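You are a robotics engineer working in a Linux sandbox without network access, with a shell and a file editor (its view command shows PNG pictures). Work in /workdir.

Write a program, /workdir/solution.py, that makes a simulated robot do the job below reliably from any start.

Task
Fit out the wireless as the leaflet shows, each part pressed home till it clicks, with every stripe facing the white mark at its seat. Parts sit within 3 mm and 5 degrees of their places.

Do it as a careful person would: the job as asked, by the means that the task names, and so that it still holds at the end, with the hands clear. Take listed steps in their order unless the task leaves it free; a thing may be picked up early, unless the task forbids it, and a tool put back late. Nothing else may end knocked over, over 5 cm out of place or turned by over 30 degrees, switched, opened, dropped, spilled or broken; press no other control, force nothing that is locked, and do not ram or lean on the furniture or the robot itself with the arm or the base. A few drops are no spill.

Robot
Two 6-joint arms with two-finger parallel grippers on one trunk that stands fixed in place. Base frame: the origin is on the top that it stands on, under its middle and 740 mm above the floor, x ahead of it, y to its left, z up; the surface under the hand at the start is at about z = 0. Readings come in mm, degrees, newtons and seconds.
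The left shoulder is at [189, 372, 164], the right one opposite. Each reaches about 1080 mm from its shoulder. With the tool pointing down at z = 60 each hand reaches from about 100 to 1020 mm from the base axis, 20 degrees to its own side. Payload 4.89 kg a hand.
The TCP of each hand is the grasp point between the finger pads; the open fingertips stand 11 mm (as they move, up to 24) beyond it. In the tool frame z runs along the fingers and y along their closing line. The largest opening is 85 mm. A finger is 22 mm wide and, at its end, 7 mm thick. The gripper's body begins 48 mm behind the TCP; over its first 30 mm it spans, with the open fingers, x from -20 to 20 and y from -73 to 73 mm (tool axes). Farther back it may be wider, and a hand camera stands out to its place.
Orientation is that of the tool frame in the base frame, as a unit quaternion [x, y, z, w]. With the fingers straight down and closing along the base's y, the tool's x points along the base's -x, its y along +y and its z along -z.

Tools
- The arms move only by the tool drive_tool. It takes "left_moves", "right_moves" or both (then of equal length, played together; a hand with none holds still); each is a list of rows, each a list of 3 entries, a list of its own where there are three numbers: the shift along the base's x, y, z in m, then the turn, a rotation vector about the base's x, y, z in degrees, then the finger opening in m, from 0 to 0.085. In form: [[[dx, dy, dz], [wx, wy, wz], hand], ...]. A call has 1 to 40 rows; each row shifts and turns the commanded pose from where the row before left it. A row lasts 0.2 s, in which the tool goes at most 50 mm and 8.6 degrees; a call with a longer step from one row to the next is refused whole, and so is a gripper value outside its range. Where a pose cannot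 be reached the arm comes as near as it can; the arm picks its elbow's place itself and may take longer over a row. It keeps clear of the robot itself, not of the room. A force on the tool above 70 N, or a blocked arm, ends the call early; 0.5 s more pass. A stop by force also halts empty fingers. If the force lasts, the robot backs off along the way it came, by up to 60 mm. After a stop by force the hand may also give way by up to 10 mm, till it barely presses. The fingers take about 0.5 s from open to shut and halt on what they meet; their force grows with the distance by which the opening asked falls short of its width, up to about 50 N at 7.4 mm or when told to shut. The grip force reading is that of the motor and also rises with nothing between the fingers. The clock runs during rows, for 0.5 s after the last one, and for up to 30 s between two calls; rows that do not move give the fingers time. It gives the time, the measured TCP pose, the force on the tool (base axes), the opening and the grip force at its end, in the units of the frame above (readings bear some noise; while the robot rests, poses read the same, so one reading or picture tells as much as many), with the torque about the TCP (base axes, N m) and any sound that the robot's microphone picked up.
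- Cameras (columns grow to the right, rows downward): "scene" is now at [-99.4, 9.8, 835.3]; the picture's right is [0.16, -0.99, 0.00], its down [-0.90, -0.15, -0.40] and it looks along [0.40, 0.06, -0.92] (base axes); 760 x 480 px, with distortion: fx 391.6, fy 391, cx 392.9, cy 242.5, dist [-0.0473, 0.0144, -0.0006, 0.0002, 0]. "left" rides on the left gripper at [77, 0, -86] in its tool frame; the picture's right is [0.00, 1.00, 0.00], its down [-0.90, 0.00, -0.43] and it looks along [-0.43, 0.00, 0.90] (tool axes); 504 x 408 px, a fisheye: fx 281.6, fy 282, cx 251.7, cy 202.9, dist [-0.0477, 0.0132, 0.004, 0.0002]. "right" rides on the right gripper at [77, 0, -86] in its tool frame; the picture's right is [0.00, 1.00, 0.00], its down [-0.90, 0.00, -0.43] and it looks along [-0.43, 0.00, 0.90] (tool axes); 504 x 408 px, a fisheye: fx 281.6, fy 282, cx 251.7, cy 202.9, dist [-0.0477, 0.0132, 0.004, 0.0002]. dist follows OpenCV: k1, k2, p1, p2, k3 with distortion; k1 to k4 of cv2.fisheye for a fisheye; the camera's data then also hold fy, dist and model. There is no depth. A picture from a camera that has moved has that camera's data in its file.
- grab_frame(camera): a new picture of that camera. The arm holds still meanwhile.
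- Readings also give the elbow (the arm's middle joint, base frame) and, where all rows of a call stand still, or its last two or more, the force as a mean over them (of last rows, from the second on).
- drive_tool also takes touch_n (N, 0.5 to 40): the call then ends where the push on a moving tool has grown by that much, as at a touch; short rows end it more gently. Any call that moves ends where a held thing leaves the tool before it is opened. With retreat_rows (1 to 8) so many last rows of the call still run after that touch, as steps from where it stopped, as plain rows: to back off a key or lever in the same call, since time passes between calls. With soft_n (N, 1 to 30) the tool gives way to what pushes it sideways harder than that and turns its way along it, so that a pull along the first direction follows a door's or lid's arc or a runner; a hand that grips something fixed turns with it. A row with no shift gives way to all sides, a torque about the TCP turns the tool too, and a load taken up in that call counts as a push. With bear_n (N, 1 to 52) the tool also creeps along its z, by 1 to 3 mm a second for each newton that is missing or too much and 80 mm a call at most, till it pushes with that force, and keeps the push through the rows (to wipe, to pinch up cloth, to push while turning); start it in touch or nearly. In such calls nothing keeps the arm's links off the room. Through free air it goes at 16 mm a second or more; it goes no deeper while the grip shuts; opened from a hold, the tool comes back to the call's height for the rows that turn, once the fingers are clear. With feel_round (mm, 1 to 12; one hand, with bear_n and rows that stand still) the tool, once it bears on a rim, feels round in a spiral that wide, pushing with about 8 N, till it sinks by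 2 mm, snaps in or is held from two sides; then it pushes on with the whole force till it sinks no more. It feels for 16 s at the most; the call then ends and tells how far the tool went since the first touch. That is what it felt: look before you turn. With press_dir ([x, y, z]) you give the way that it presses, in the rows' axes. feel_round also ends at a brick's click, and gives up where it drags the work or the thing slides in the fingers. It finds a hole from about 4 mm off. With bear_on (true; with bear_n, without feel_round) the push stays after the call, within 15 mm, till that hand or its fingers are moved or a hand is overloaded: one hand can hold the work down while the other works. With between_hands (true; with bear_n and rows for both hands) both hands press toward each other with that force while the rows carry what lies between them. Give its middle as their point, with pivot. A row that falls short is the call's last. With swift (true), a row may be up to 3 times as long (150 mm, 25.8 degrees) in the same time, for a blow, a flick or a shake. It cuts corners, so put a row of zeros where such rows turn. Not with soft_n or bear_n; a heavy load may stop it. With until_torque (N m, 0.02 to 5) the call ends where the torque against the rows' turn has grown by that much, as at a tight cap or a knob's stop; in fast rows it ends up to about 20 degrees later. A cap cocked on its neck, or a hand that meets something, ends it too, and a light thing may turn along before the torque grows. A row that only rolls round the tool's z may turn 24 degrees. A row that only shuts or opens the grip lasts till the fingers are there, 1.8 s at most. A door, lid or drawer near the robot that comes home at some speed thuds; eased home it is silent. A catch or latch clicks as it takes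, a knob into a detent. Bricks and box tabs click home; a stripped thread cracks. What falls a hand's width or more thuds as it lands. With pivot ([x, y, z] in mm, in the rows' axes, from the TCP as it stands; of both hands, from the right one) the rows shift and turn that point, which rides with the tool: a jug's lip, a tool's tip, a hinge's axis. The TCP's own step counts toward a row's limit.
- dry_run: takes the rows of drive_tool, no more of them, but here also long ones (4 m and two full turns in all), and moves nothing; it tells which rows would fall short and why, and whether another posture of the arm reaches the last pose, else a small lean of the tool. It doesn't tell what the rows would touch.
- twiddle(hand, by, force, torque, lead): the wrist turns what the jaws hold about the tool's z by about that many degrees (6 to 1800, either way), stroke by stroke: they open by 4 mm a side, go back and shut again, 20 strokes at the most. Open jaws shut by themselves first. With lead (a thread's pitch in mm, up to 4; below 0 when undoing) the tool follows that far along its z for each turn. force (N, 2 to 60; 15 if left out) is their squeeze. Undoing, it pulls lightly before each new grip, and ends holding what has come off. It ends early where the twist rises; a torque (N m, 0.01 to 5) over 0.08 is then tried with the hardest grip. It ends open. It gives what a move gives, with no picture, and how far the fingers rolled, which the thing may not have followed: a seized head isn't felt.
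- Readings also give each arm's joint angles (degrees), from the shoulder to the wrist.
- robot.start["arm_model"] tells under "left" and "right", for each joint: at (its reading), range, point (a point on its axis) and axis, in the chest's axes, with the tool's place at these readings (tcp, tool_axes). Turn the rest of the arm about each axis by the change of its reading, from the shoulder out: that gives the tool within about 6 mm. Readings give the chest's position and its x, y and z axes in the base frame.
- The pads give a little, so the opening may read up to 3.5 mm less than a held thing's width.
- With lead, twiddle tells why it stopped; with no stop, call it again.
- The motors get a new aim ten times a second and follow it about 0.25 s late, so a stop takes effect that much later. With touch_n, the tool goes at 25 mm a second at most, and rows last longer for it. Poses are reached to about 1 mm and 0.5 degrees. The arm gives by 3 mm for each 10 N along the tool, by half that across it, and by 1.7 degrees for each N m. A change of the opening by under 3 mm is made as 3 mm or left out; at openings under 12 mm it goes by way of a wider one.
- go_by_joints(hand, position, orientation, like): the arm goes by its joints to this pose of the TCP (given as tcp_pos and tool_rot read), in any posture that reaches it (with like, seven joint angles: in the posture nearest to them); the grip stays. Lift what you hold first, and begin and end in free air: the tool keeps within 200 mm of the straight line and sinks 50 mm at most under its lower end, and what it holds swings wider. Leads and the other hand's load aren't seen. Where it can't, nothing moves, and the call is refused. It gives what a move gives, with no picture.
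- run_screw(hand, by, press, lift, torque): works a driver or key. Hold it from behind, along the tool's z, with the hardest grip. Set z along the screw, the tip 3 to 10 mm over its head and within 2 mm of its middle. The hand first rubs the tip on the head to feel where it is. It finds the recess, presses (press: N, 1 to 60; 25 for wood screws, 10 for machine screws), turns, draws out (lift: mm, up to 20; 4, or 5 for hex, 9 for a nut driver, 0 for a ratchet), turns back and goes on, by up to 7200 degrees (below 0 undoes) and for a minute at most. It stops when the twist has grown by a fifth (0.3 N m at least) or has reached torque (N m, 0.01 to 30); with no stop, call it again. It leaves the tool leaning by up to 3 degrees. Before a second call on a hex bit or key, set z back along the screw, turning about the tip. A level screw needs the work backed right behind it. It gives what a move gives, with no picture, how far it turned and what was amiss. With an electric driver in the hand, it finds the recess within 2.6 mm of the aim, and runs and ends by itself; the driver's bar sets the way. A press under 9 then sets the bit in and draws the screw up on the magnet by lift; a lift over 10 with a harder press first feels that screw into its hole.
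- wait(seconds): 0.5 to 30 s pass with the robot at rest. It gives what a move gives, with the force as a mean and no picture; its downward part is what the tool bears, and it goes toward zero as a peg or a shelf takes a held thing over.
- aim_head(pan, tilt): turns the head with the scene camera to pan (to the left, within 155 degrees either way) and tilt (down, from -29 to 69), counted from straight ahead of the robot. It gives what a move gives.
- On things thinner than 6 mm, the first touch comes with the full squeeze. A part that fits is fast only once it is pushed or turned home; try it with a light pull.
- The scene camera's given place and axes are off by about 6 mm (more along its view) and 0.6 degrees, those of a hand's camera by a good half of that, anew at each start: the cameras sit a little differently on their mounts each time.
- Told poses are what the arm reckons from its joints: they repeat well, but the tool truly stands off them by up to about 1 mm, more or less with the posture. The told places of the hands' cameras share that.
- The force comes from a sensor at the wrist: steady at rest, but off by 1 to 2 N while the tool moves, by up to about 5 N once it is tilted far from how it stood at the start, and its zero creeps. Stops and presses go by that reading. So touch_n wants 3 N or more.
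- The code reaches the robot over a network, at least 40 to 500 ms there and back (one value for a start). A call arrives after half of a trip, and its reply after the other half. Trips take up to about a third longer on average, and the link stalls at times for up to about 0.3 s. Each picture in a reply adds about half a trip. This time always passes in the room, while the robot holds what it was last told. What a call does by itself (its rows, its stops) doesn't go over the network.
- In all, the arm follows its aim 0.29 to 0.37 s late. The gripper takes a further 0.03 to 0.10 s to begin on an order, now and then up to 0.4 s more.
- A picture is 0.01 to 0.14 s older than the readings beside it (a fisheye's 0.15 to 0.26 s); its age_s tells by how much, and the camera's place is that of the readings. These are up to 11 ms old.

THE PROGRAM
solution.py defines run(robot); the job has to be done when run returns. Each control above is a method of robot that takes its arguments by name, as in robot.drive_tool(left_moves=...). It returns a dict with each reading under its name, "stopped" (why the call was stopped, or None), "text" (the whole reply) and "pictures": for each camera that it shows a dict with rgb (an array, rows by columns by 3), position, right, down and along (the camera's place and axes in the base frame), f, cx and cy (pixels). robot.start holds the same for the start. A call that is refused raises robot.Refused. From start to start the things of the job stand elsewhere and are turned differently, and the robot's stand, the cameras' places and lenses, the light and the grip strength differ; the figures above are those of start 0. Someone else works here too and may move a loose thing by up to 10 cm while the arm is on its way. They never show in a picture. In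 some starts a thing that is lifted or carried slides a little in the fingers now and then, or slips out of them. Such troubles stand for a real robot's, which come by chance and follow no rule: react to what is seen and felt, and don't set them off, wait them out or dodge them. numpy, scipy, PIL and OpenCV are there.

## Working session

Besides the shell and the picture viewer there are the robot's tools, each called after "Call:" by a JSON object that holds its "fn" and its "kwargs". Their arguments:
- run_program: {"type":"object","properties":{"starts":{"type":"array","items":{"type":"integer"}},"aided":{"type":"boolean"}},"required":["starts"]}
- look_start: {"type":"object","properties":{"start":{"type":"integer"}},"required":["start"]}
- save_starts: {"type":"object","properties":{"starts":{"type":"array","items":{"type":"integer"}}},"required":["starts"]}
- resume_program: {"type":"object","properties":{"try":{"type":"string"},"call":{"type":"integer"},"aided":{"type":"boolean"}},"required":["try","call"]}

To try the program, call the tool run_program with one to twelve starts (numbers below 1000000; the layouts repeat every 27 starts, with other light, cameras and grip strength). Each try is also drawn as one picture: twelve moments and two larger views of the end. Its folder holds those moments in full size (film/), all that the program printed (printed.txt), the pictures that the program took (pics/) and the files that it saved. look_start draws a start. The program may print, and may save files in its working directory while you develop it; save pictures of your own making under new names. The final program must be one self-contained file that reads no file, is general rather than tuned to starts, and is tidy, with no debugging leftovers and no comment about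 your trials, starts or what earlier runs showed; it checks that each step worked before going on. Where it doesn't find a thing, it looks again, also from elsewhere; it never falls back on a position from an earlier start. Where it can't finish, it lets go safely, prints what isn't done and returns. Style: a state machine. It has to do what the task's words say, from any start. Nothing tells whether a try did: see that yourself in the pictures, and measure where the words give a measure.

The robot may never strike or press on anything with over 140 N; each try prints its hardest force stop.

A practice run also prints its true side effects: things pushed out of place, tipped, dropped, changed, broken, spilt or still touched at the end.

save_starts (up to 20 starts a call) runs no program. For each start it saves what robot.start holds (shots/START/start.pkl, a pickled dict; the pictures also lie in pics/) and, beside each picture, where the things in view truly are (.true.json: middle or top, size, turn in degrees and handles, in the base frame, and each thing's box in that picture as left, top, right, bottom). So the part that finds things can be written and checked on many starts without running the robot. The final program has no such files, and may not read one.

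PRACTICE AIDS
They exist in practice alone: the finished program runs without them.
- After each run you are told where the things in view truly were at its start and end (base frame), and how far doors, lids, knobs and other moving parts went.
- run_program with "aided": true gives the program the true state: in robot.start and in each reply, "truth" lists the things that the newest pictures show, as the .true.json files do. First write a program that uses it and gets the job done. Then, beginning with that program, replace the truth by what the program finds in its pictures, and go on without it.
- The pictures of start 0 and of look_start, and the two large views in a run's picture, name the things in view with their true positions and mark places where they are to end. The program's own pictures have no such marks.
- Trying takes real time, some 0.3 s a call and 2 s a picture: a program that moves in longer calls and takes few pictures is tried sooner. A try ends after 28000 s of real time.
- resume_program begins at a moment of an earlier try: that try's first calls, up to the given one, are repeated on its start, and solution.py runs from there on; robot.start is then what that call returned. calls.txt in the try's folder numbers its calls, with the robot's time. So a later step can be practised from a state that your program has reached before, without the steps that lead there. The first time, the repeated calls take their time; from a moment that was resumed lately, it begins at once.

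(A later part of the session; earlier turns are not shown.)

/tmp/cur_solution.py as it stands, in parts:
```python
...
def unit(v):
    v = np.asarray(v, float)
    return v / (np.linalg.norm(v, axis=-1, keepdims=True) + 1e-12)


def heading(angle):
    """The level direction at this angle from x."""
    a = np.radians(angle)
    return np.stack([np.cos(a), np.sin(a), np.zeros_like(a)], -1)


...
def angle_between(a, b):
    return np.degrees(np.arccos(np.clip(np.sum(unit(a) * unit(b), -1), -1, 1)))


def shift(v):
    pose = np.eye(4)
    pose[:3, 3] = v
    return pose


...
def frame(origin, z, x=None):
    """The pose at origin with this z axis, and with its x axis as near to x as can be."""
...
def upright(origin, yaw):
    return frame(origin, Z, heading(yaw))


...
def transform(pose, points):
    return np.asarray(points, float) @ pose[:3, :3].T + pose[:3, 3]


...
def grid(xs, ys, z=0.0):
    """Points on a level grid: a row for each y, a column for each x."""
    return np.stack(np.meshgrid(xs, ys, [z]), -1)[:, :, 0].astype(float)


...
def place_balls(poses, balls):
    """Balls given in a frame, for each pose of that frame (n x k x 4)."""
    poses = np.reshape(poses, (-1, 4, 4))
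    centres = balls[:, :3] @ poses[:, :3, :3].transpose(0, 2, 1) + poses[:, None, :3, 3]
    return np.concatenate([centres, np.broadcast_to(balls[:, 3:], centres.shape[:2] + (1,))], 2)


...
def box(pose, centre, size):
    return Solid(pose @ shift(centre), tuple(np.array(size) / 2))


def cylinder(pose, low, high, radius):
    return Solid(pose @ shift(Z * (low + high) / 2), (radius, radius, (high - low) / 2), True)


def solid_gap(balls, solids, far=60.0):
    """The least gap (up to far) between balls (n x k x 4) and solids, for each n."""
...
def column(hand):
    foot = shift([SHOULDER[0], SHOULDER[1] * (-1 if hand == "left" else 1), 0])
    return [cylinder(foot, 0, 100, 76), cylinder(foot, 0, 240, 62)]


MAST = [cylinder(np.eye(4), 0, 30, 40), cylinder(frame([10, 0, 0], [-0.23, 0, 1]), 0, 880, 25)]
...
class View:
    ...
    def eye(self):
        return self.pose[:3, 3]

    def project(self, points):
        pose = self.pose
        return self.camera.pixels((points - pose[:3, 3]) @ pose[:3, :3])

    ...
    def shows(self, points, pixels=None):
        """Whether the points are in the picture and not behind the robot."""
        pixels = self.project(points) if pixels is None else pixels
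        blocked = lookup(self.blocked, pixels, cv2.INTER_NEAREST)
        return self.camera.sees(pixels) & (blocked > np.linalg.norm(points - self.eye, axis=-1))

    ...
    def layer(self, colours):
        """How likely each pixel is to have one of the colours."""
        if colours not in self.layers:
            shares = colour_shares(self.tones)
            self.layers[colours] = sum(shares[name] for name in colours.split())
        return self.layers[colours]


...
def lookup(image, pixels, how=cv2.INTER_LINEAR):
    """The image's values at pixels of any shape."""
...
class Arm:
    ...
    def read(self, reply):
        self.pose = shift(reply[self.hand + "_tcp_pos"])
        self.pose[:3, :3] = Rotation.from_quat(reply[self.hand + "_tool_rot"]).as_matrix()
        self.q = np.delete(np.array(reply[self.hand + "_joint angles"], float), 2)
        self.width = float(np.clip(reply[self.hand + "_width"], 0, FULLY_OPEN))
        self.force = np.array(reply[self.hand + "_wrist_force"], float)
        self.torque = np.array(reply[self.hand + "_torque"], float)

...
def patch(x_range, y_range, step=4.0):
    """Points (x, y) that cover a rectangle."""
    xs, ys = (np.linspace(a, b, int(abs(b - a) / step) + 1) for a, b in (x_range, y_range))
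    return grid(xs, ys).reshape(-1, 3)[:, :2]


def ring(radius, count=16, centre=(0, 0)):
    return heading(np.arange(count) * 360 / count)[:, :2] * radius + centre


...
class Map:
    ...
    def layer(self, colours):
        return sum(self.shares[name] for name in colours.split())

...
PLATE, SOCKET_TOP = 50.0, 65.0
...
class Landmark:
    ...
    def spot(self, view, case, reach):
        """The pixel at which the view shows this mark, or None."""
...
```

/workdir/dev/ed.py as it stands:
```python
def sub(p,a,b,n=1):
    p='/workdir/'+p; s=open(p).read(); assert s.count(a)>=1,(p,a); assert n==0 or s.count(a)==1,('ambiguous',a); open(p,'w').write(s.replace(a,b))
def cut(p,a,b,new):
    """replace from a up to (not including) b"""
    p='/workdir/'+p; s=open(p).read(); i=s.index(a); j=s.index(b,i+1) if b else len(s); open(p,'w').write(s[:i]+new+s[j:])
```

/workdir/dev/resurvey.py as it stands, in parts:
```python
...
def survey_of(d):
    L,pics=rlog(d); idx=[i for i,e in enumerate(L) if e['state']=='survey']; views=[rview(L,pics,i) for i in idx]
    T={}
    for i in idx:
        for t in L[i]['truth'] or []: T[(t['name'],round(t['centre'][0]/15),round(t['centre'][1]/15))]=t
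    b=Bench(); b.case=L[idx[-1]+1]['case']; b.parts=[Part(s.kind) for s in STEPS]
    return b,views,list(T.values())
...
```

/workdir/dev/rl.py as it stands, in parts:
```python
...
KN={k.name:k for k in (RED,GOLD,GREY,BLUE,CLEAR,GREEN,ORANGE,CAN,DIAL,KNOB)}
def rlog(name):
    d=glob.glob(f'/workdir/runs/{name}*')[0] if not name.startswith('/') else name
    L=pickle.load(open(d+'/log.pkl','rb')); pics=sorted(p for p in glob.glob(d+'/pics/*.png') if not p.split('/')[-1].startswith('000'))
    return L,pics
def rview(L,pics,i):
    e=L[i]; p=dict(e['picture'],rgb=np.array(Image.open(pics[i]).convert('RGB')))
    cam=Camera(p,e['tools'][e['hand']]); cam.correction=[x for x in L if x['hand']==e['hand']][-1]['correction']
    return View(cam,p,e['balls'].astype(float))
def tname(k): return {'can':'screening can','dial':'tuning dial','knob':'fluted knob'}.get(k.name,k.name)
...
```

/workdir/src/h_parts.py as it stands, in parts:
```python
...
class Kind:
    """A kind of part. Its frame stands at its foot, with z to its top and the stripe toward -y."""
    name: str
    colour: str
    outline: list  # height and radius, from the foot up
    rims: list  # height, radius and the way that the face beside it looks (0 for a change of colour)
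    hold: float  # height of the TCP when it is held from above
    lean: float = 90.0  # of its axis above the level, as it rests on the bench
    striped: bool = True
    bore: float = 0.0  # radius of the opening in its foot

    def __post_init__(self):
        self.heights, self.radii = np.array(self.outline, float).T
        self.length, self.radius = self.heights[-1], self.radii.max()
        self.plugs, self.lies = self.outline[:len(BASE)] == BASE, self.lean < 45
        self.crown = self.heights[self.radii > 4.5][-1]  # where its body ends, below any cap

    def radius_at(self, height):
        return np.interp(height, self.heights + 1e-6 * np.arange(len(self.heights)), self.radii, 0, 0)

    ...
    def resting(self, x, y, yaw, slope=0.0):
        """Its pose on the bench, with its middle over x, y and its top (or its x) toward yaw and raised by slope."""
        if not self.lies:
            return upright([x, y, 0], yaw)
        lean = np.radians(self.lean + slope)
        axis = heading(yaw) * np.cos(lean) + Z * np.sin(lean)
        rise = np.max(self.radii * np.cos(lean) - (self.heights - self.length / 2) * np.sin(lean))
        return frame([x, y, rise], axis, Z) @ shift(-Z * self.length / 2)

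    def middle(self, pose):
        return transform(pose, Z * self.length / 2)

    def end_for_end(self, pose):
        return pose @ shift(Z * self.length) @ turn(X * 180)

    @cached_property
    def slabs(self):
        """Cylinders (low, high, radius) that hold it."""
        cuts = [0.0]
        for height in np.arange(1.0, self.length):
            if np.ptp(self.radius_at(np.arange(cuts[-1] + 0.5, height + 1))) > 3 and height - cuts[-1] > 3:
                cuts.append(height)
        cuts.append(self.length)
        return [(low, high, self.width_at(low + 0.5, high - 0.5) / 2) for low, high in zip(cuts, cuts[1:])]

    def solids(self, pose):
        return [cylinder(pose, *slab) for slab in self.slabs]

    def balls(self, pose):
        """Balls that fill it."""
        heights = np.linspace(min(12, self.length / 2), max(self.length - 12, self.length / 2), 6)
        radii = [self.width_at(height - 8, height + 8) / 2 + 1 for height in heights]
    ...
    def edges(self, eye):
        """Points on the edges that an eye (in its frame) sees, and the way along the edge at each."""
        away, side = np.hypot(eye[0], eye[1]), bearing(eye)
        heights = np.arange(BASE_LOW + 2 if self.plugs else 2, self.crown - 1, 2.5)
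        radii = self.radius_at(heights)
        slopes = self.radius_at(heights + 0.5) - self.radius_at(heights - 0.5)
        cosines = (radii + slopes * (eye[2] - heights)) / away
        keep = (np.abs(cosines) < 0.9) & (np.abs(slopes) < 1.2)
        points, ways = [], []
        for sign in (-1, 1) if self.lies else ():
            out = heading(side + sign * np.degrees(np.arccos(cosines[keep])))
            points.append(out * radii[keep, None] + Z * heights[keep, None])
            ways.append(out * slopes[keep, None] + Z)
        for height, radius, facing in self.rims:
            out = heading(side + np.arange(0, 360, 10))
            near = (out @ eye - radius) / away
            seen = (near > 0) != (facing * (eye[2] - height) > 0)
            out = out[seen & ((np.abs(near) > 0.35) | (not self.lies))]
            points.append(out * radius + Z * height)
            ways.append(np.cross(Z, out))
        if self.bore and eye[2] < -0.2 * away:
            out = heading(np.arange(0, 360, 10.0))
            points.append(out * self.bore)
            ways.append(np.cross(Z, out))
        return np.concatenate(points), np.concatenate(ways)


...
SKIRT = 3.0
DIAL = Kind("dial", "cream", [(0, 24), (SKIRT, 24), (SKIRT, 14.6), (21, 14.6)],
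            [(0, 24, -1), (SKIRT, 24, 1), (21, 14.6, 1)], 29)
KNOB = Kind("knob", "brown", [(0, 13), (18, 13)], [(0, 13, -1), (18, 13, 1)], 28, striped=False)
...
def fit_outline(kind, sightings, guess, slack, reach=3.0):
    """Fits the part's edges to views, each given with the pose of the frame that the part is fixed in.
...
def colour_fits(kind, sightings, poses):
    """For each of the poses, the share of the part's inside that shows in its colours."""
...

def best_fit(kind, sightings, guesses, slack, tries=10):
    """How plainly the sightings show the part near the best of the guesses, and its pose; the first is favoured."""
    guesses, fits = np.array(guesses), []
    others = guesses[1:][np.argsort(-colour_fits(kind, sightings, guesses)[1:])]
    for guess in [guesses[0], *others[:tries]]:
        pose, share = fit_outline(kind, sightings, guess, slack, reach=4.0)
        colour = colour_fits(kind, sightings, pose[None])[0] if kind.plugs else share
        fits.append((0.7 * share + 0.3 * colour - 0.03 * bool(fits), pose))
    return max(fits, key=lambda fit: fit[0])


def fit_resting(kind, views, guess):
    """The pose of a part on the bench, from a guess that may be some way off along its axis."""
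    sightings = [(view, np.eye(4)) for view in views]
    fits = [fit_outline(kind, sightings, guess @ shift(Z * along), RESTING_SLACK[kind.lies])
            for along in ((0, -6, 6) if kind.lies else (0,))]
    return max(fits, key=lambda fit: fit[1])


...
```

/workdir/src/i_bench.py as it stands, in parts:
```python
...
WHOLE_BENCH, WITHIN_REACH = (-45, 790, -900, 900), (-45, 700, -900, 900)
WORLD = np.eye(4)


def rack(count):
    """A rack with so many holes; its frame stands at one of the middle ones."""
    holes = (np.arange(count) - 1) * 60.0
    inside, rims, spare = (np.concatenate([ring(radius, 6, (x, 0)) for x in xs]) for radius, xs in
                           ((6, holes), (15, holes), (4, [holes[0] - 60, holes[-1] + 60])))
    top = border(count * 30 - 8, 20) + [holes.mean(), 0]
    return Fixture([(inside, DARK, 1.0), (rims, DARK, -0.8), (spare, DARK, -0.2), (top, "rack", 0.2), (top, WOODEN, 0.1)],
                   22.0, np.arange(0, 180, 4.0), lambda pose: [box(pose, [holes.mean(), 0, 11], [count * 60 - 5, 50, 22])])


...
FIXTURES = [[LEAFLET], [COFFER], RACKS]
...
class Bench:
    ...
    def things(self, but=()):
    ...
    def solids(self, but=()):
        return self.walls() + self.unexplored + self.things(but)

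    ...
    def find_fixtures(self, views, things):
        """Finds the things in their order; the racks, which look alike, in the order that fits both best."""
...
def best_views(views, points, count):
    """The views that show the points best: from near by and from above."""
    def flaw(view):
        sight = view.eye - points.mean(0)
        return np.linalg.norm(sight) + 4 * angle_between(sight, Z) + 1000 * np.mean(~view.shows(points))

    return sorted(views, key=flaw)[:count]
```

```bash
cd /workdir && cat build.py && cat > src/ia_fallen.py <<'EOF'


# ---------------------------------------------------------------- parts that have fallen

LEVELS = (0.0, RACK_TOP, PLATE, SOCKET_TOP)  # on which they may come to rest


def colour_spots(kind, views, area, things):
    """Points in space, off the things, where the views agree on the part's colour; the likeliest first."""
    cells = np.array([grid(np.arange(*area[:2], 7.0), np.arange(*area[2:], 7.0), z) for z in range(10, 91, 10)])
    likely, seen = np.zeros((2, *cells.shape[:3]), np.float32)
    for view in views:
        near = np.linalg.norm(cells - view.eye, axis=3) < 1.6 * view.eye[2]
        pixels = view.project(cells[near])
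        shown = view.shows(cells[near], pixels)
        likely[near] += shown * lookup(view.layer(kind.fillings[-1][1]), pixels)
        seen[near] += shown
    likely = np.array([cv2.blur(level, (3, 3)) - cv2.blur(level, (17, 17)) for level in likely / np.maximum(seen, 2)])
    points = cells.reshape(-1, 3)[np.argsort(-likely, axis=None)[:min(4000, np.sum(likely > 0.15))]]
    points = points[solid_gap(np.insert(points, 3, 0, 1)[:, None], things) > 6]
    while len(points):
        yield points[0]
        points = points[np.linalg.norm(points[:, :2] - points[0, :2], axis=1) > 40]


@lru_cache(1)
def stances(kind):
    """The ways in which a fallen part may rest on a level, or lean on something, round the origin."""
    slopes = (0, -12, 12, -25, 25) if kind.lies else (kind.side_lean - 90,)
    poses = [kind.resting(0, 0, yaw, slope) for slope in slopes for yaw in range(0, 360, 15)]
    poses = [shift(pose[:3, 2] * [along, along, 0]) @ pose for pose in poses
             for along in (np.arange(-0.4, 0.41, 0.1) * kind.length if kind.lies else [0])]
    return np.array(poses + [kind.resting(0, 0, 0, lean - kind.lean) for lean in (90, -90)])


def fit_fallen(kind, views, spot, solids):
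    """How plainly the views show the part at this spot, resting in any way on the solids; and its pose."""
    views = best_views(views, spot[None], 3)
    sightings = [(view, WORLD) for view in views]
    guesses = np.concatenate([shift([*spot[:2], level]) @ stances(kind) for level in LEVELS])
    guesses = guesses[np.argsort(-colour_fits(kind, sightings, guesses))[:600]]
    guesses = guesses[np.abs(solid_gap(place_balls(guesses, kind.skin), solids)) < 7]
    if not len(guesses):
        return 0.0, shift(spot)
    guesses = guesses[:27] if not kind.lies else unlike(kind, guesses, 14)
    fits = [fit_and_score(kind, sightings, guess, (5, 5, 6, 7, 7)) for guess in guesses]
    fits = [(score - 0.02 * max(abs(solid_gap(place_balls(pose, kind.skin), solids)[0]) - 3, 0), pose) for score, pose in fits]
    return max(fits, key=lambda fit: fit[0])


def unlike(kind, poses, count):
    """The first of the poses, less those that lie nearly like one before them."""
    ends, chosen = place_balls(poses, np.array([[0, 0, 0, 0], [0, 0, kind.length, 0]])), []
    for i in range(len(poses)):
        if len(chosen) < count and np.all(np.linalg.norm(ends[chosen] - ends[i], axis=2).max(1) > 14):
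            chosen.append(i)
    return poses[chosen]
EOF
cat > /tmp/e9.py <<'EOF'
exec(open('/workdir/dev/ed.py').read())
P='src/h_parts.py'; B='src/i_bench.py'
sub(P,'''    bore: float = 0.0  # radius of the opening in its foot
''','''    bore: float = 0.0  # radius of the opening in its foot
    side_lean: float = 0.0  # of a standing kind that has fallen on its side
''')
sub(P,'''        if not self.lies:
            return upright([x, y, 0], yaw)
        lean = np.radians(self.lean + slope)
''','''        if not self.lies and not slope:
            return upright([x, y, 0], yaw)
        lean = np.radians(self.lean + slope)
''')
sub(P,'''        return frame([x, y, rise], axis, Z) @ shift(-Z * self.length / 2)
''','''        return frame([x, y, rise], axis, np.cross(axis, heading(yaw + 90))) @ shift(-Z * self.length / 2)
''')
sub(P,'''    @cached_property
    def fillings(self):''','''    @cached_property
    def skin(self):
        """Points all over it, as balls of no size."""
        heights = np.concatenate([self.heights, np.linspace(0, self.length, 8)])
        radii = np.concatenate([self.radii, self.radius_at(heights[-8:])])
        return np.concatenate([np.insert(ring(radius, 12), [2, 2], [z, 0], 1) for z, radius in zip(heights, radii)])

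    @cached_property
    def fillings(self):''')
sub(P,'''        for sign in (-1, 1) if self.lies else ():
''','''        from_side = self.lies or away > 1.5 * abs(eye[2])
        for sign in (-1, 1) if from_side else ():
''')
sub(P,'''            out = out[seen & ((np.abs(near) > 0.35) | (not self.lies))]''','''            out = out[seen & ((np.abs(near) > 0.35) | (not from_side))]''')
sub(P,'''            [(0, 24, -1), (SKIRT, 24, 1), (21, 14.6, 1)], 29)''','''            [(0, 24, -1), (SKIRT, 24, 1), (21, 14.6, 1)], 29, side_lean=-27.0)''')
cut(P,'def best_fit(','def fit_resting','''def bore_shows(sightings, pose):
    """1 if a foot that faces a view has a shaft's dark hole in its middle, -1 if it has none; else 0."""
    view, foot = min(((view, holder @ pose) for view, holder in sightings),
                     key=lambda each: unit(each[0].eye - each[1][:3, 3]) @ each[1][:3, 2])
    if unit(view.eye - foot[:3, 3]) @ foot[:3, 2] > -0.3:
        return 0
    middle, around = (lookup(view.grey, view.project(transform(foot, np.insert(points, 2, 0, 1))))
                      for points in (patch((-2, 2), (-2, 2), 1), ring(7)))
    return 1 if middle.min() < np.median(around) - 0.3 else -1


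def fit_and_score(kind, sightings, guess, slack):
    """How plainly the sightings show the part near the guess, and its pose."""
    pose, share = fit_outline(kind, sightings, guess, slack, reach=4.0)
    if kind.plugs:
        return 0.7 * share + 0.3 * colour_fits(kind, sightings, pose[None])[0], pose
    return share + (0 if kind.lies else 0.15 * bore_shows(sightings, pose)), pose


def best_fit(kind, sightings, guesses, slack):
    """The best score and pose from the first of the guesses, which is favoured, and the likeliest others."""
    guesses = np.array(guesses)
    others = guesses[1:][np.argsort(-colour_fits(kind, sightings, guesses)[1:])[:10]]
    fits = [fit_and_score(kind, sightings, guess, slack) for guess in [guesses[0], *others]]
    return max([fits[0]] + [(score - 0.03, pose) for score, pose in fits[1:]], key=lambda fit: fit[0])


''')
sub(B,'''WORLD = np.eye(4)
''','''WORLD = np.eye(4)
RACK_TOP = 22.0
''')
sub(B,'''                   22.0, np.arange(0, 180, 4.0), lambda pose: [box(pose, [holes.mean(), 0, 11], [count * 60 - 5, 50, 22])])''','''                   RACK_TOP, np.arange(0, 180, 4.0),
                   lambda pose: [box(pose, [holes.mean(), 0, RACK_TOP / 2], [count * 60 - 5, 50, RACK_TOP])])''')
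EOF
python3 /tmp/e9.py && python3 build.py dev && cat > dev/fallenset.py <<'EOF'
"""fallenset.py RUN : the fallen-part finder on the forced drops"""
_b=__import__('sys').argv[1:]
__name__='x'
exec(open('/workdir/dev/resurvey.py').read())
import time
for d in sorted(sum([glob.glob(f'/workdir/runs/{a}*') for a in _b],[])):
    L,pics=rlog(d); drops=[n for n,e in enumerate(L) if 'drop' in e and n+2<len(L) and L[n+2]['state']=='drop' and e['drop'][1]['centre'][2]>0]
    if not drops: continue
    b,views,T=survey_of(d); b.find_fixtures(views,FIXTURES); b.parts=[]
    for n in drops:
        at,t=L[n]['drop']; k=KN[L[n]['step']]; vs=[rview(L,pics,i) for i in(n,n+1,n+2)]; c=np.array(t['centre']); t0=time.process_time()
        others=[cylinder(shift(x['centre']),-20,20,KN[nm].length/2 if KN[nm].lies else 25) for x in L[n]['truth'] for nm in KN if x['name']==tname(KN[nm]) and np.linalg.norm(x['centre']-c)>70]
        sp=list(itertools.islice(colour_spots(k,vs,(c[0]-180,c[0]+160,c[1]-150,c[1]+190),b.things()+others+column('left')+column('right')+MAST),5))
        fits=[fit_fallen(k,vs,s,b.solids()[:1]+b.things()) for s in sp]
        if not fits: print(d[-7:],n,k.name,'NO SPOT'); continue
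        i=int(np.argmax([f[0] for f in fits])); s,p=fits[i]
        print(d[-7:],n,k.name[:6],'spots',[round(np.linalg.norm(x-c)) for x in sp],[round(float(f[0]),2) for f in fits],'err',np.round(k.middle(p)-c),'tilt',round(angle_between(p[:3,2],Z)),t['tilt'],f'{time.process_time()-t0:.0f}s',flush=True)
EOF
(python3 dev/fallenset.py 024_start1 > /tmp/f1.txt 2>&1 &); python3 dev/fallenset.py 024_start0 024_start2 024_start3 024_start5 ; sleep 20; cat /tmp/f1.txt
```

```text
"""build.py final | build.py dev [ONLY list]"""
import glob,sys
text=''.join(open(p).read() for p in sorted(glob.glob('/workdir/src/*.py')))
if sys.argv[1]=='final': text=''.join(l for l in text.splitlines(True) if '# DEV' not in l)
else: text+='\nONLY = '+(sys.argv[2] if len(sys.argv)>2 else 'None')+'\n'+open('/workdir/dev/harness.py').read()
open('/workdir/solution.py','w').write(text.rstrip()+'\n')
_start0 21 dial spots [10, 79, 93] [0.64, 0.04, 0.07] err [-0.  0. -0.] tilt 4 0 3s
_start0 26 knob spots [4, 209, 170, 248, 126] [0.9, 0.21, 0.55, 0.14, 0.62] err [ 1. -1. -1.] tilt 1 0 3s
start25 22 dial spots [10, 79, 82, 217] [0.73, 0.2, 0.09, 0.33] err [0. 0. 0.] tilt 1 0 3s
start25 29 knob spots [4, 189, 166, 184, 196] [0.93, 0.06, 0.42, 0.33, 0.15] err [ 1.  0. -2.] tilt 2 0 3s
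start25 37 orange spots [21, 197, 135, 135, 158] [0.83, 0.17, 0.33, 0.29, 0.31] err [ 1.  1. -0.] tilt 99 93 3s
start25 45 clear  spots [37, 201, 167, 192, 132] [0.74, 0.46, 0.5, 0.51, 0.16] err [ 0.  1. -1.] tilt 84 85 2s
_start3 19 dial spots [11, 230, 79, 84] [0.5, 0.54, -0.02, 0.08] err [156. 159.  29.] tilt 119 0 3s
_start3 24 knob spots [172, 4, 160, 168, 188] [0.51, 0.99, 0.45, 0.13, 0.37] err [-0. -1. -2.] tilt 3 0 3s
_start3 29 knob spots [4, 131, 171, 142, 82] [0.96, 0.6, 0.59, 0.61, 0.5] err [ 0. -1. -1.] tilt 5 0 3s
_start3 35 can spots [36, 37, 148, 181, 170] [0.89, 0.89, 0.86, 0.85, 0.11] err [ 0. -2. -0.] tilt 91 90 3s
_start3 42 red va spots [16, 88, 89, 82] [0.94, 0.23, 0.27, 0.35] err [-1. -1.  1.] tilt 89 91 2s
_start5 18 dial spots [18, 91, 178, 146, 39] [0.65, 0.15, 0.24, 0.06, 0.06] err [ 3. 10.  1.] tilt 138 180 4s
_start5 26 knob spots [177, 148, 129, 63, 4] [0.53, 0.75, 0.37, 0.48, 1.13] err [0. 1. 2.] tilt 176 180 3s
_start5 31 knob spots [6, 99, 109, 142, 214] [1.0, 0.5, 0.48, 0.51, 0.53] err [-1.  1. -1.] tilt 2 0 3s
_start5 38 can spots [123, 32, 26, 156, 180] [0.35, 0.92, 0.92, 0.4, 0.84] err [ 0. -0.  0.] tilt 89 90 3s
_start5 43 orange spots [24, 95, 176, 117, 122] [0.84, 0.26, 0.4, 0.09, 0.3] err [-0.  0.  0.] tilt 98 93 2s
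_start5 48 gold v spots [26, 70, 92, 221] [0.95, 0.96, 0.28, 0.47] err [-0.  1.  1.] tilt 91 91 2s
_start5 53 grey v spots [4, 161, 112, 142, 42] [0.69, 0.71, 0.36, 0.47, 0.69] err [  75. -150.    4.] tilt 80 87 3s
start11 20 dial spots [11, 76, 92] [0.38, 0.07, 0.07] err [2. 7. 6.] tilt 120 0 3s
start11 25 knob spots [5, 203, 158, 171, 137] [1.12, 0.15, 0.11, 0.16, 0.0] err [ 0. -1.  2.] tilt 177 180 3s
start11 30 knob spots [5, 147, 138, 163, 151] [1.12, 0.66, 0.35, 0.49, 0.57] err [-1.  0. -0.] tilt 90 89 3s
start11 37 can spots [34, 90, 37, 56, 148] [0.85, 0.77, 0.84, 0.77, 0.37] err [-0. -1.  0.] tilt 65 65 3s
start11 42 green  spots [23, 58, 57] [0.87, 0.35, 0.26] err [ 1. -1. -0.] tilt 180 180 2s
start11 47 red va spots [24, 85] [0.89, 0.89] err [ 1. -1.  1.] tilt 92 91 1s
start14 30 dial spots [10, 80, 91, 155, 230] [0.79, 0.09, 0.23, 0.0, 0.33] err [ 0.  1. -0.] tilt 3 0 4s
start14 35 knob spots [4, 132, 184, 253, 205] [0.97, 0.59, 0.56, 0.13, 0.08] err [ 0.  0. -2.] tilt 3 0 3s
start14 40 knob spots [153, 4, 190, 201, 164] [0.36, 0.92, 0.43, 0.53, 0.01] err [1. 2. 2.] tilt 177 180 3s
start14 48 can spots [28, 25, 180, 133, 227] [0.85, 0.85, 0.25, 0.28, 0.0] err [-1.  0.  0.] tilt 90 90 2s
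start14 57 blue v spots [26, 84, 92, 205, 54] [0.87, 0.42, 0.34, 0.41, 0.54] err [-1.  1.  0.] tilt 87 87 3s
start17 21 dial spots [10, 79, 94, 187] [0.63, 0.07, 0.05, 0.33] err [-1. -1.  0.] tilt 2 0 3s
start17 26 knob spots [142, 86, 5, 165, 118] [0.43, 0.16, 1.14, 0.6, 0.55] err [ 0. -0.  2.] tilt 179 180 3s
start17 31 knob spots [121, 6, 103, 241, 136] [0.49, 1.13, 0.88, 0.78, 0.54] err [-0. -1.  2.] tilt 179 180 3s
start17 37 can spots [147, 31, 24, 113, 189] [0.32, 0.65, 0.65, 0.28, 0.5] err [ 1. -0. -0.] tilt 90 90 3s
start17 48 grey v spots [63, 54, 33, 156, 215] [0.51, 0.41, 0.68, 0.55, 0.48] err [ 1. -0. -1.] tilt 88 87 3s
```

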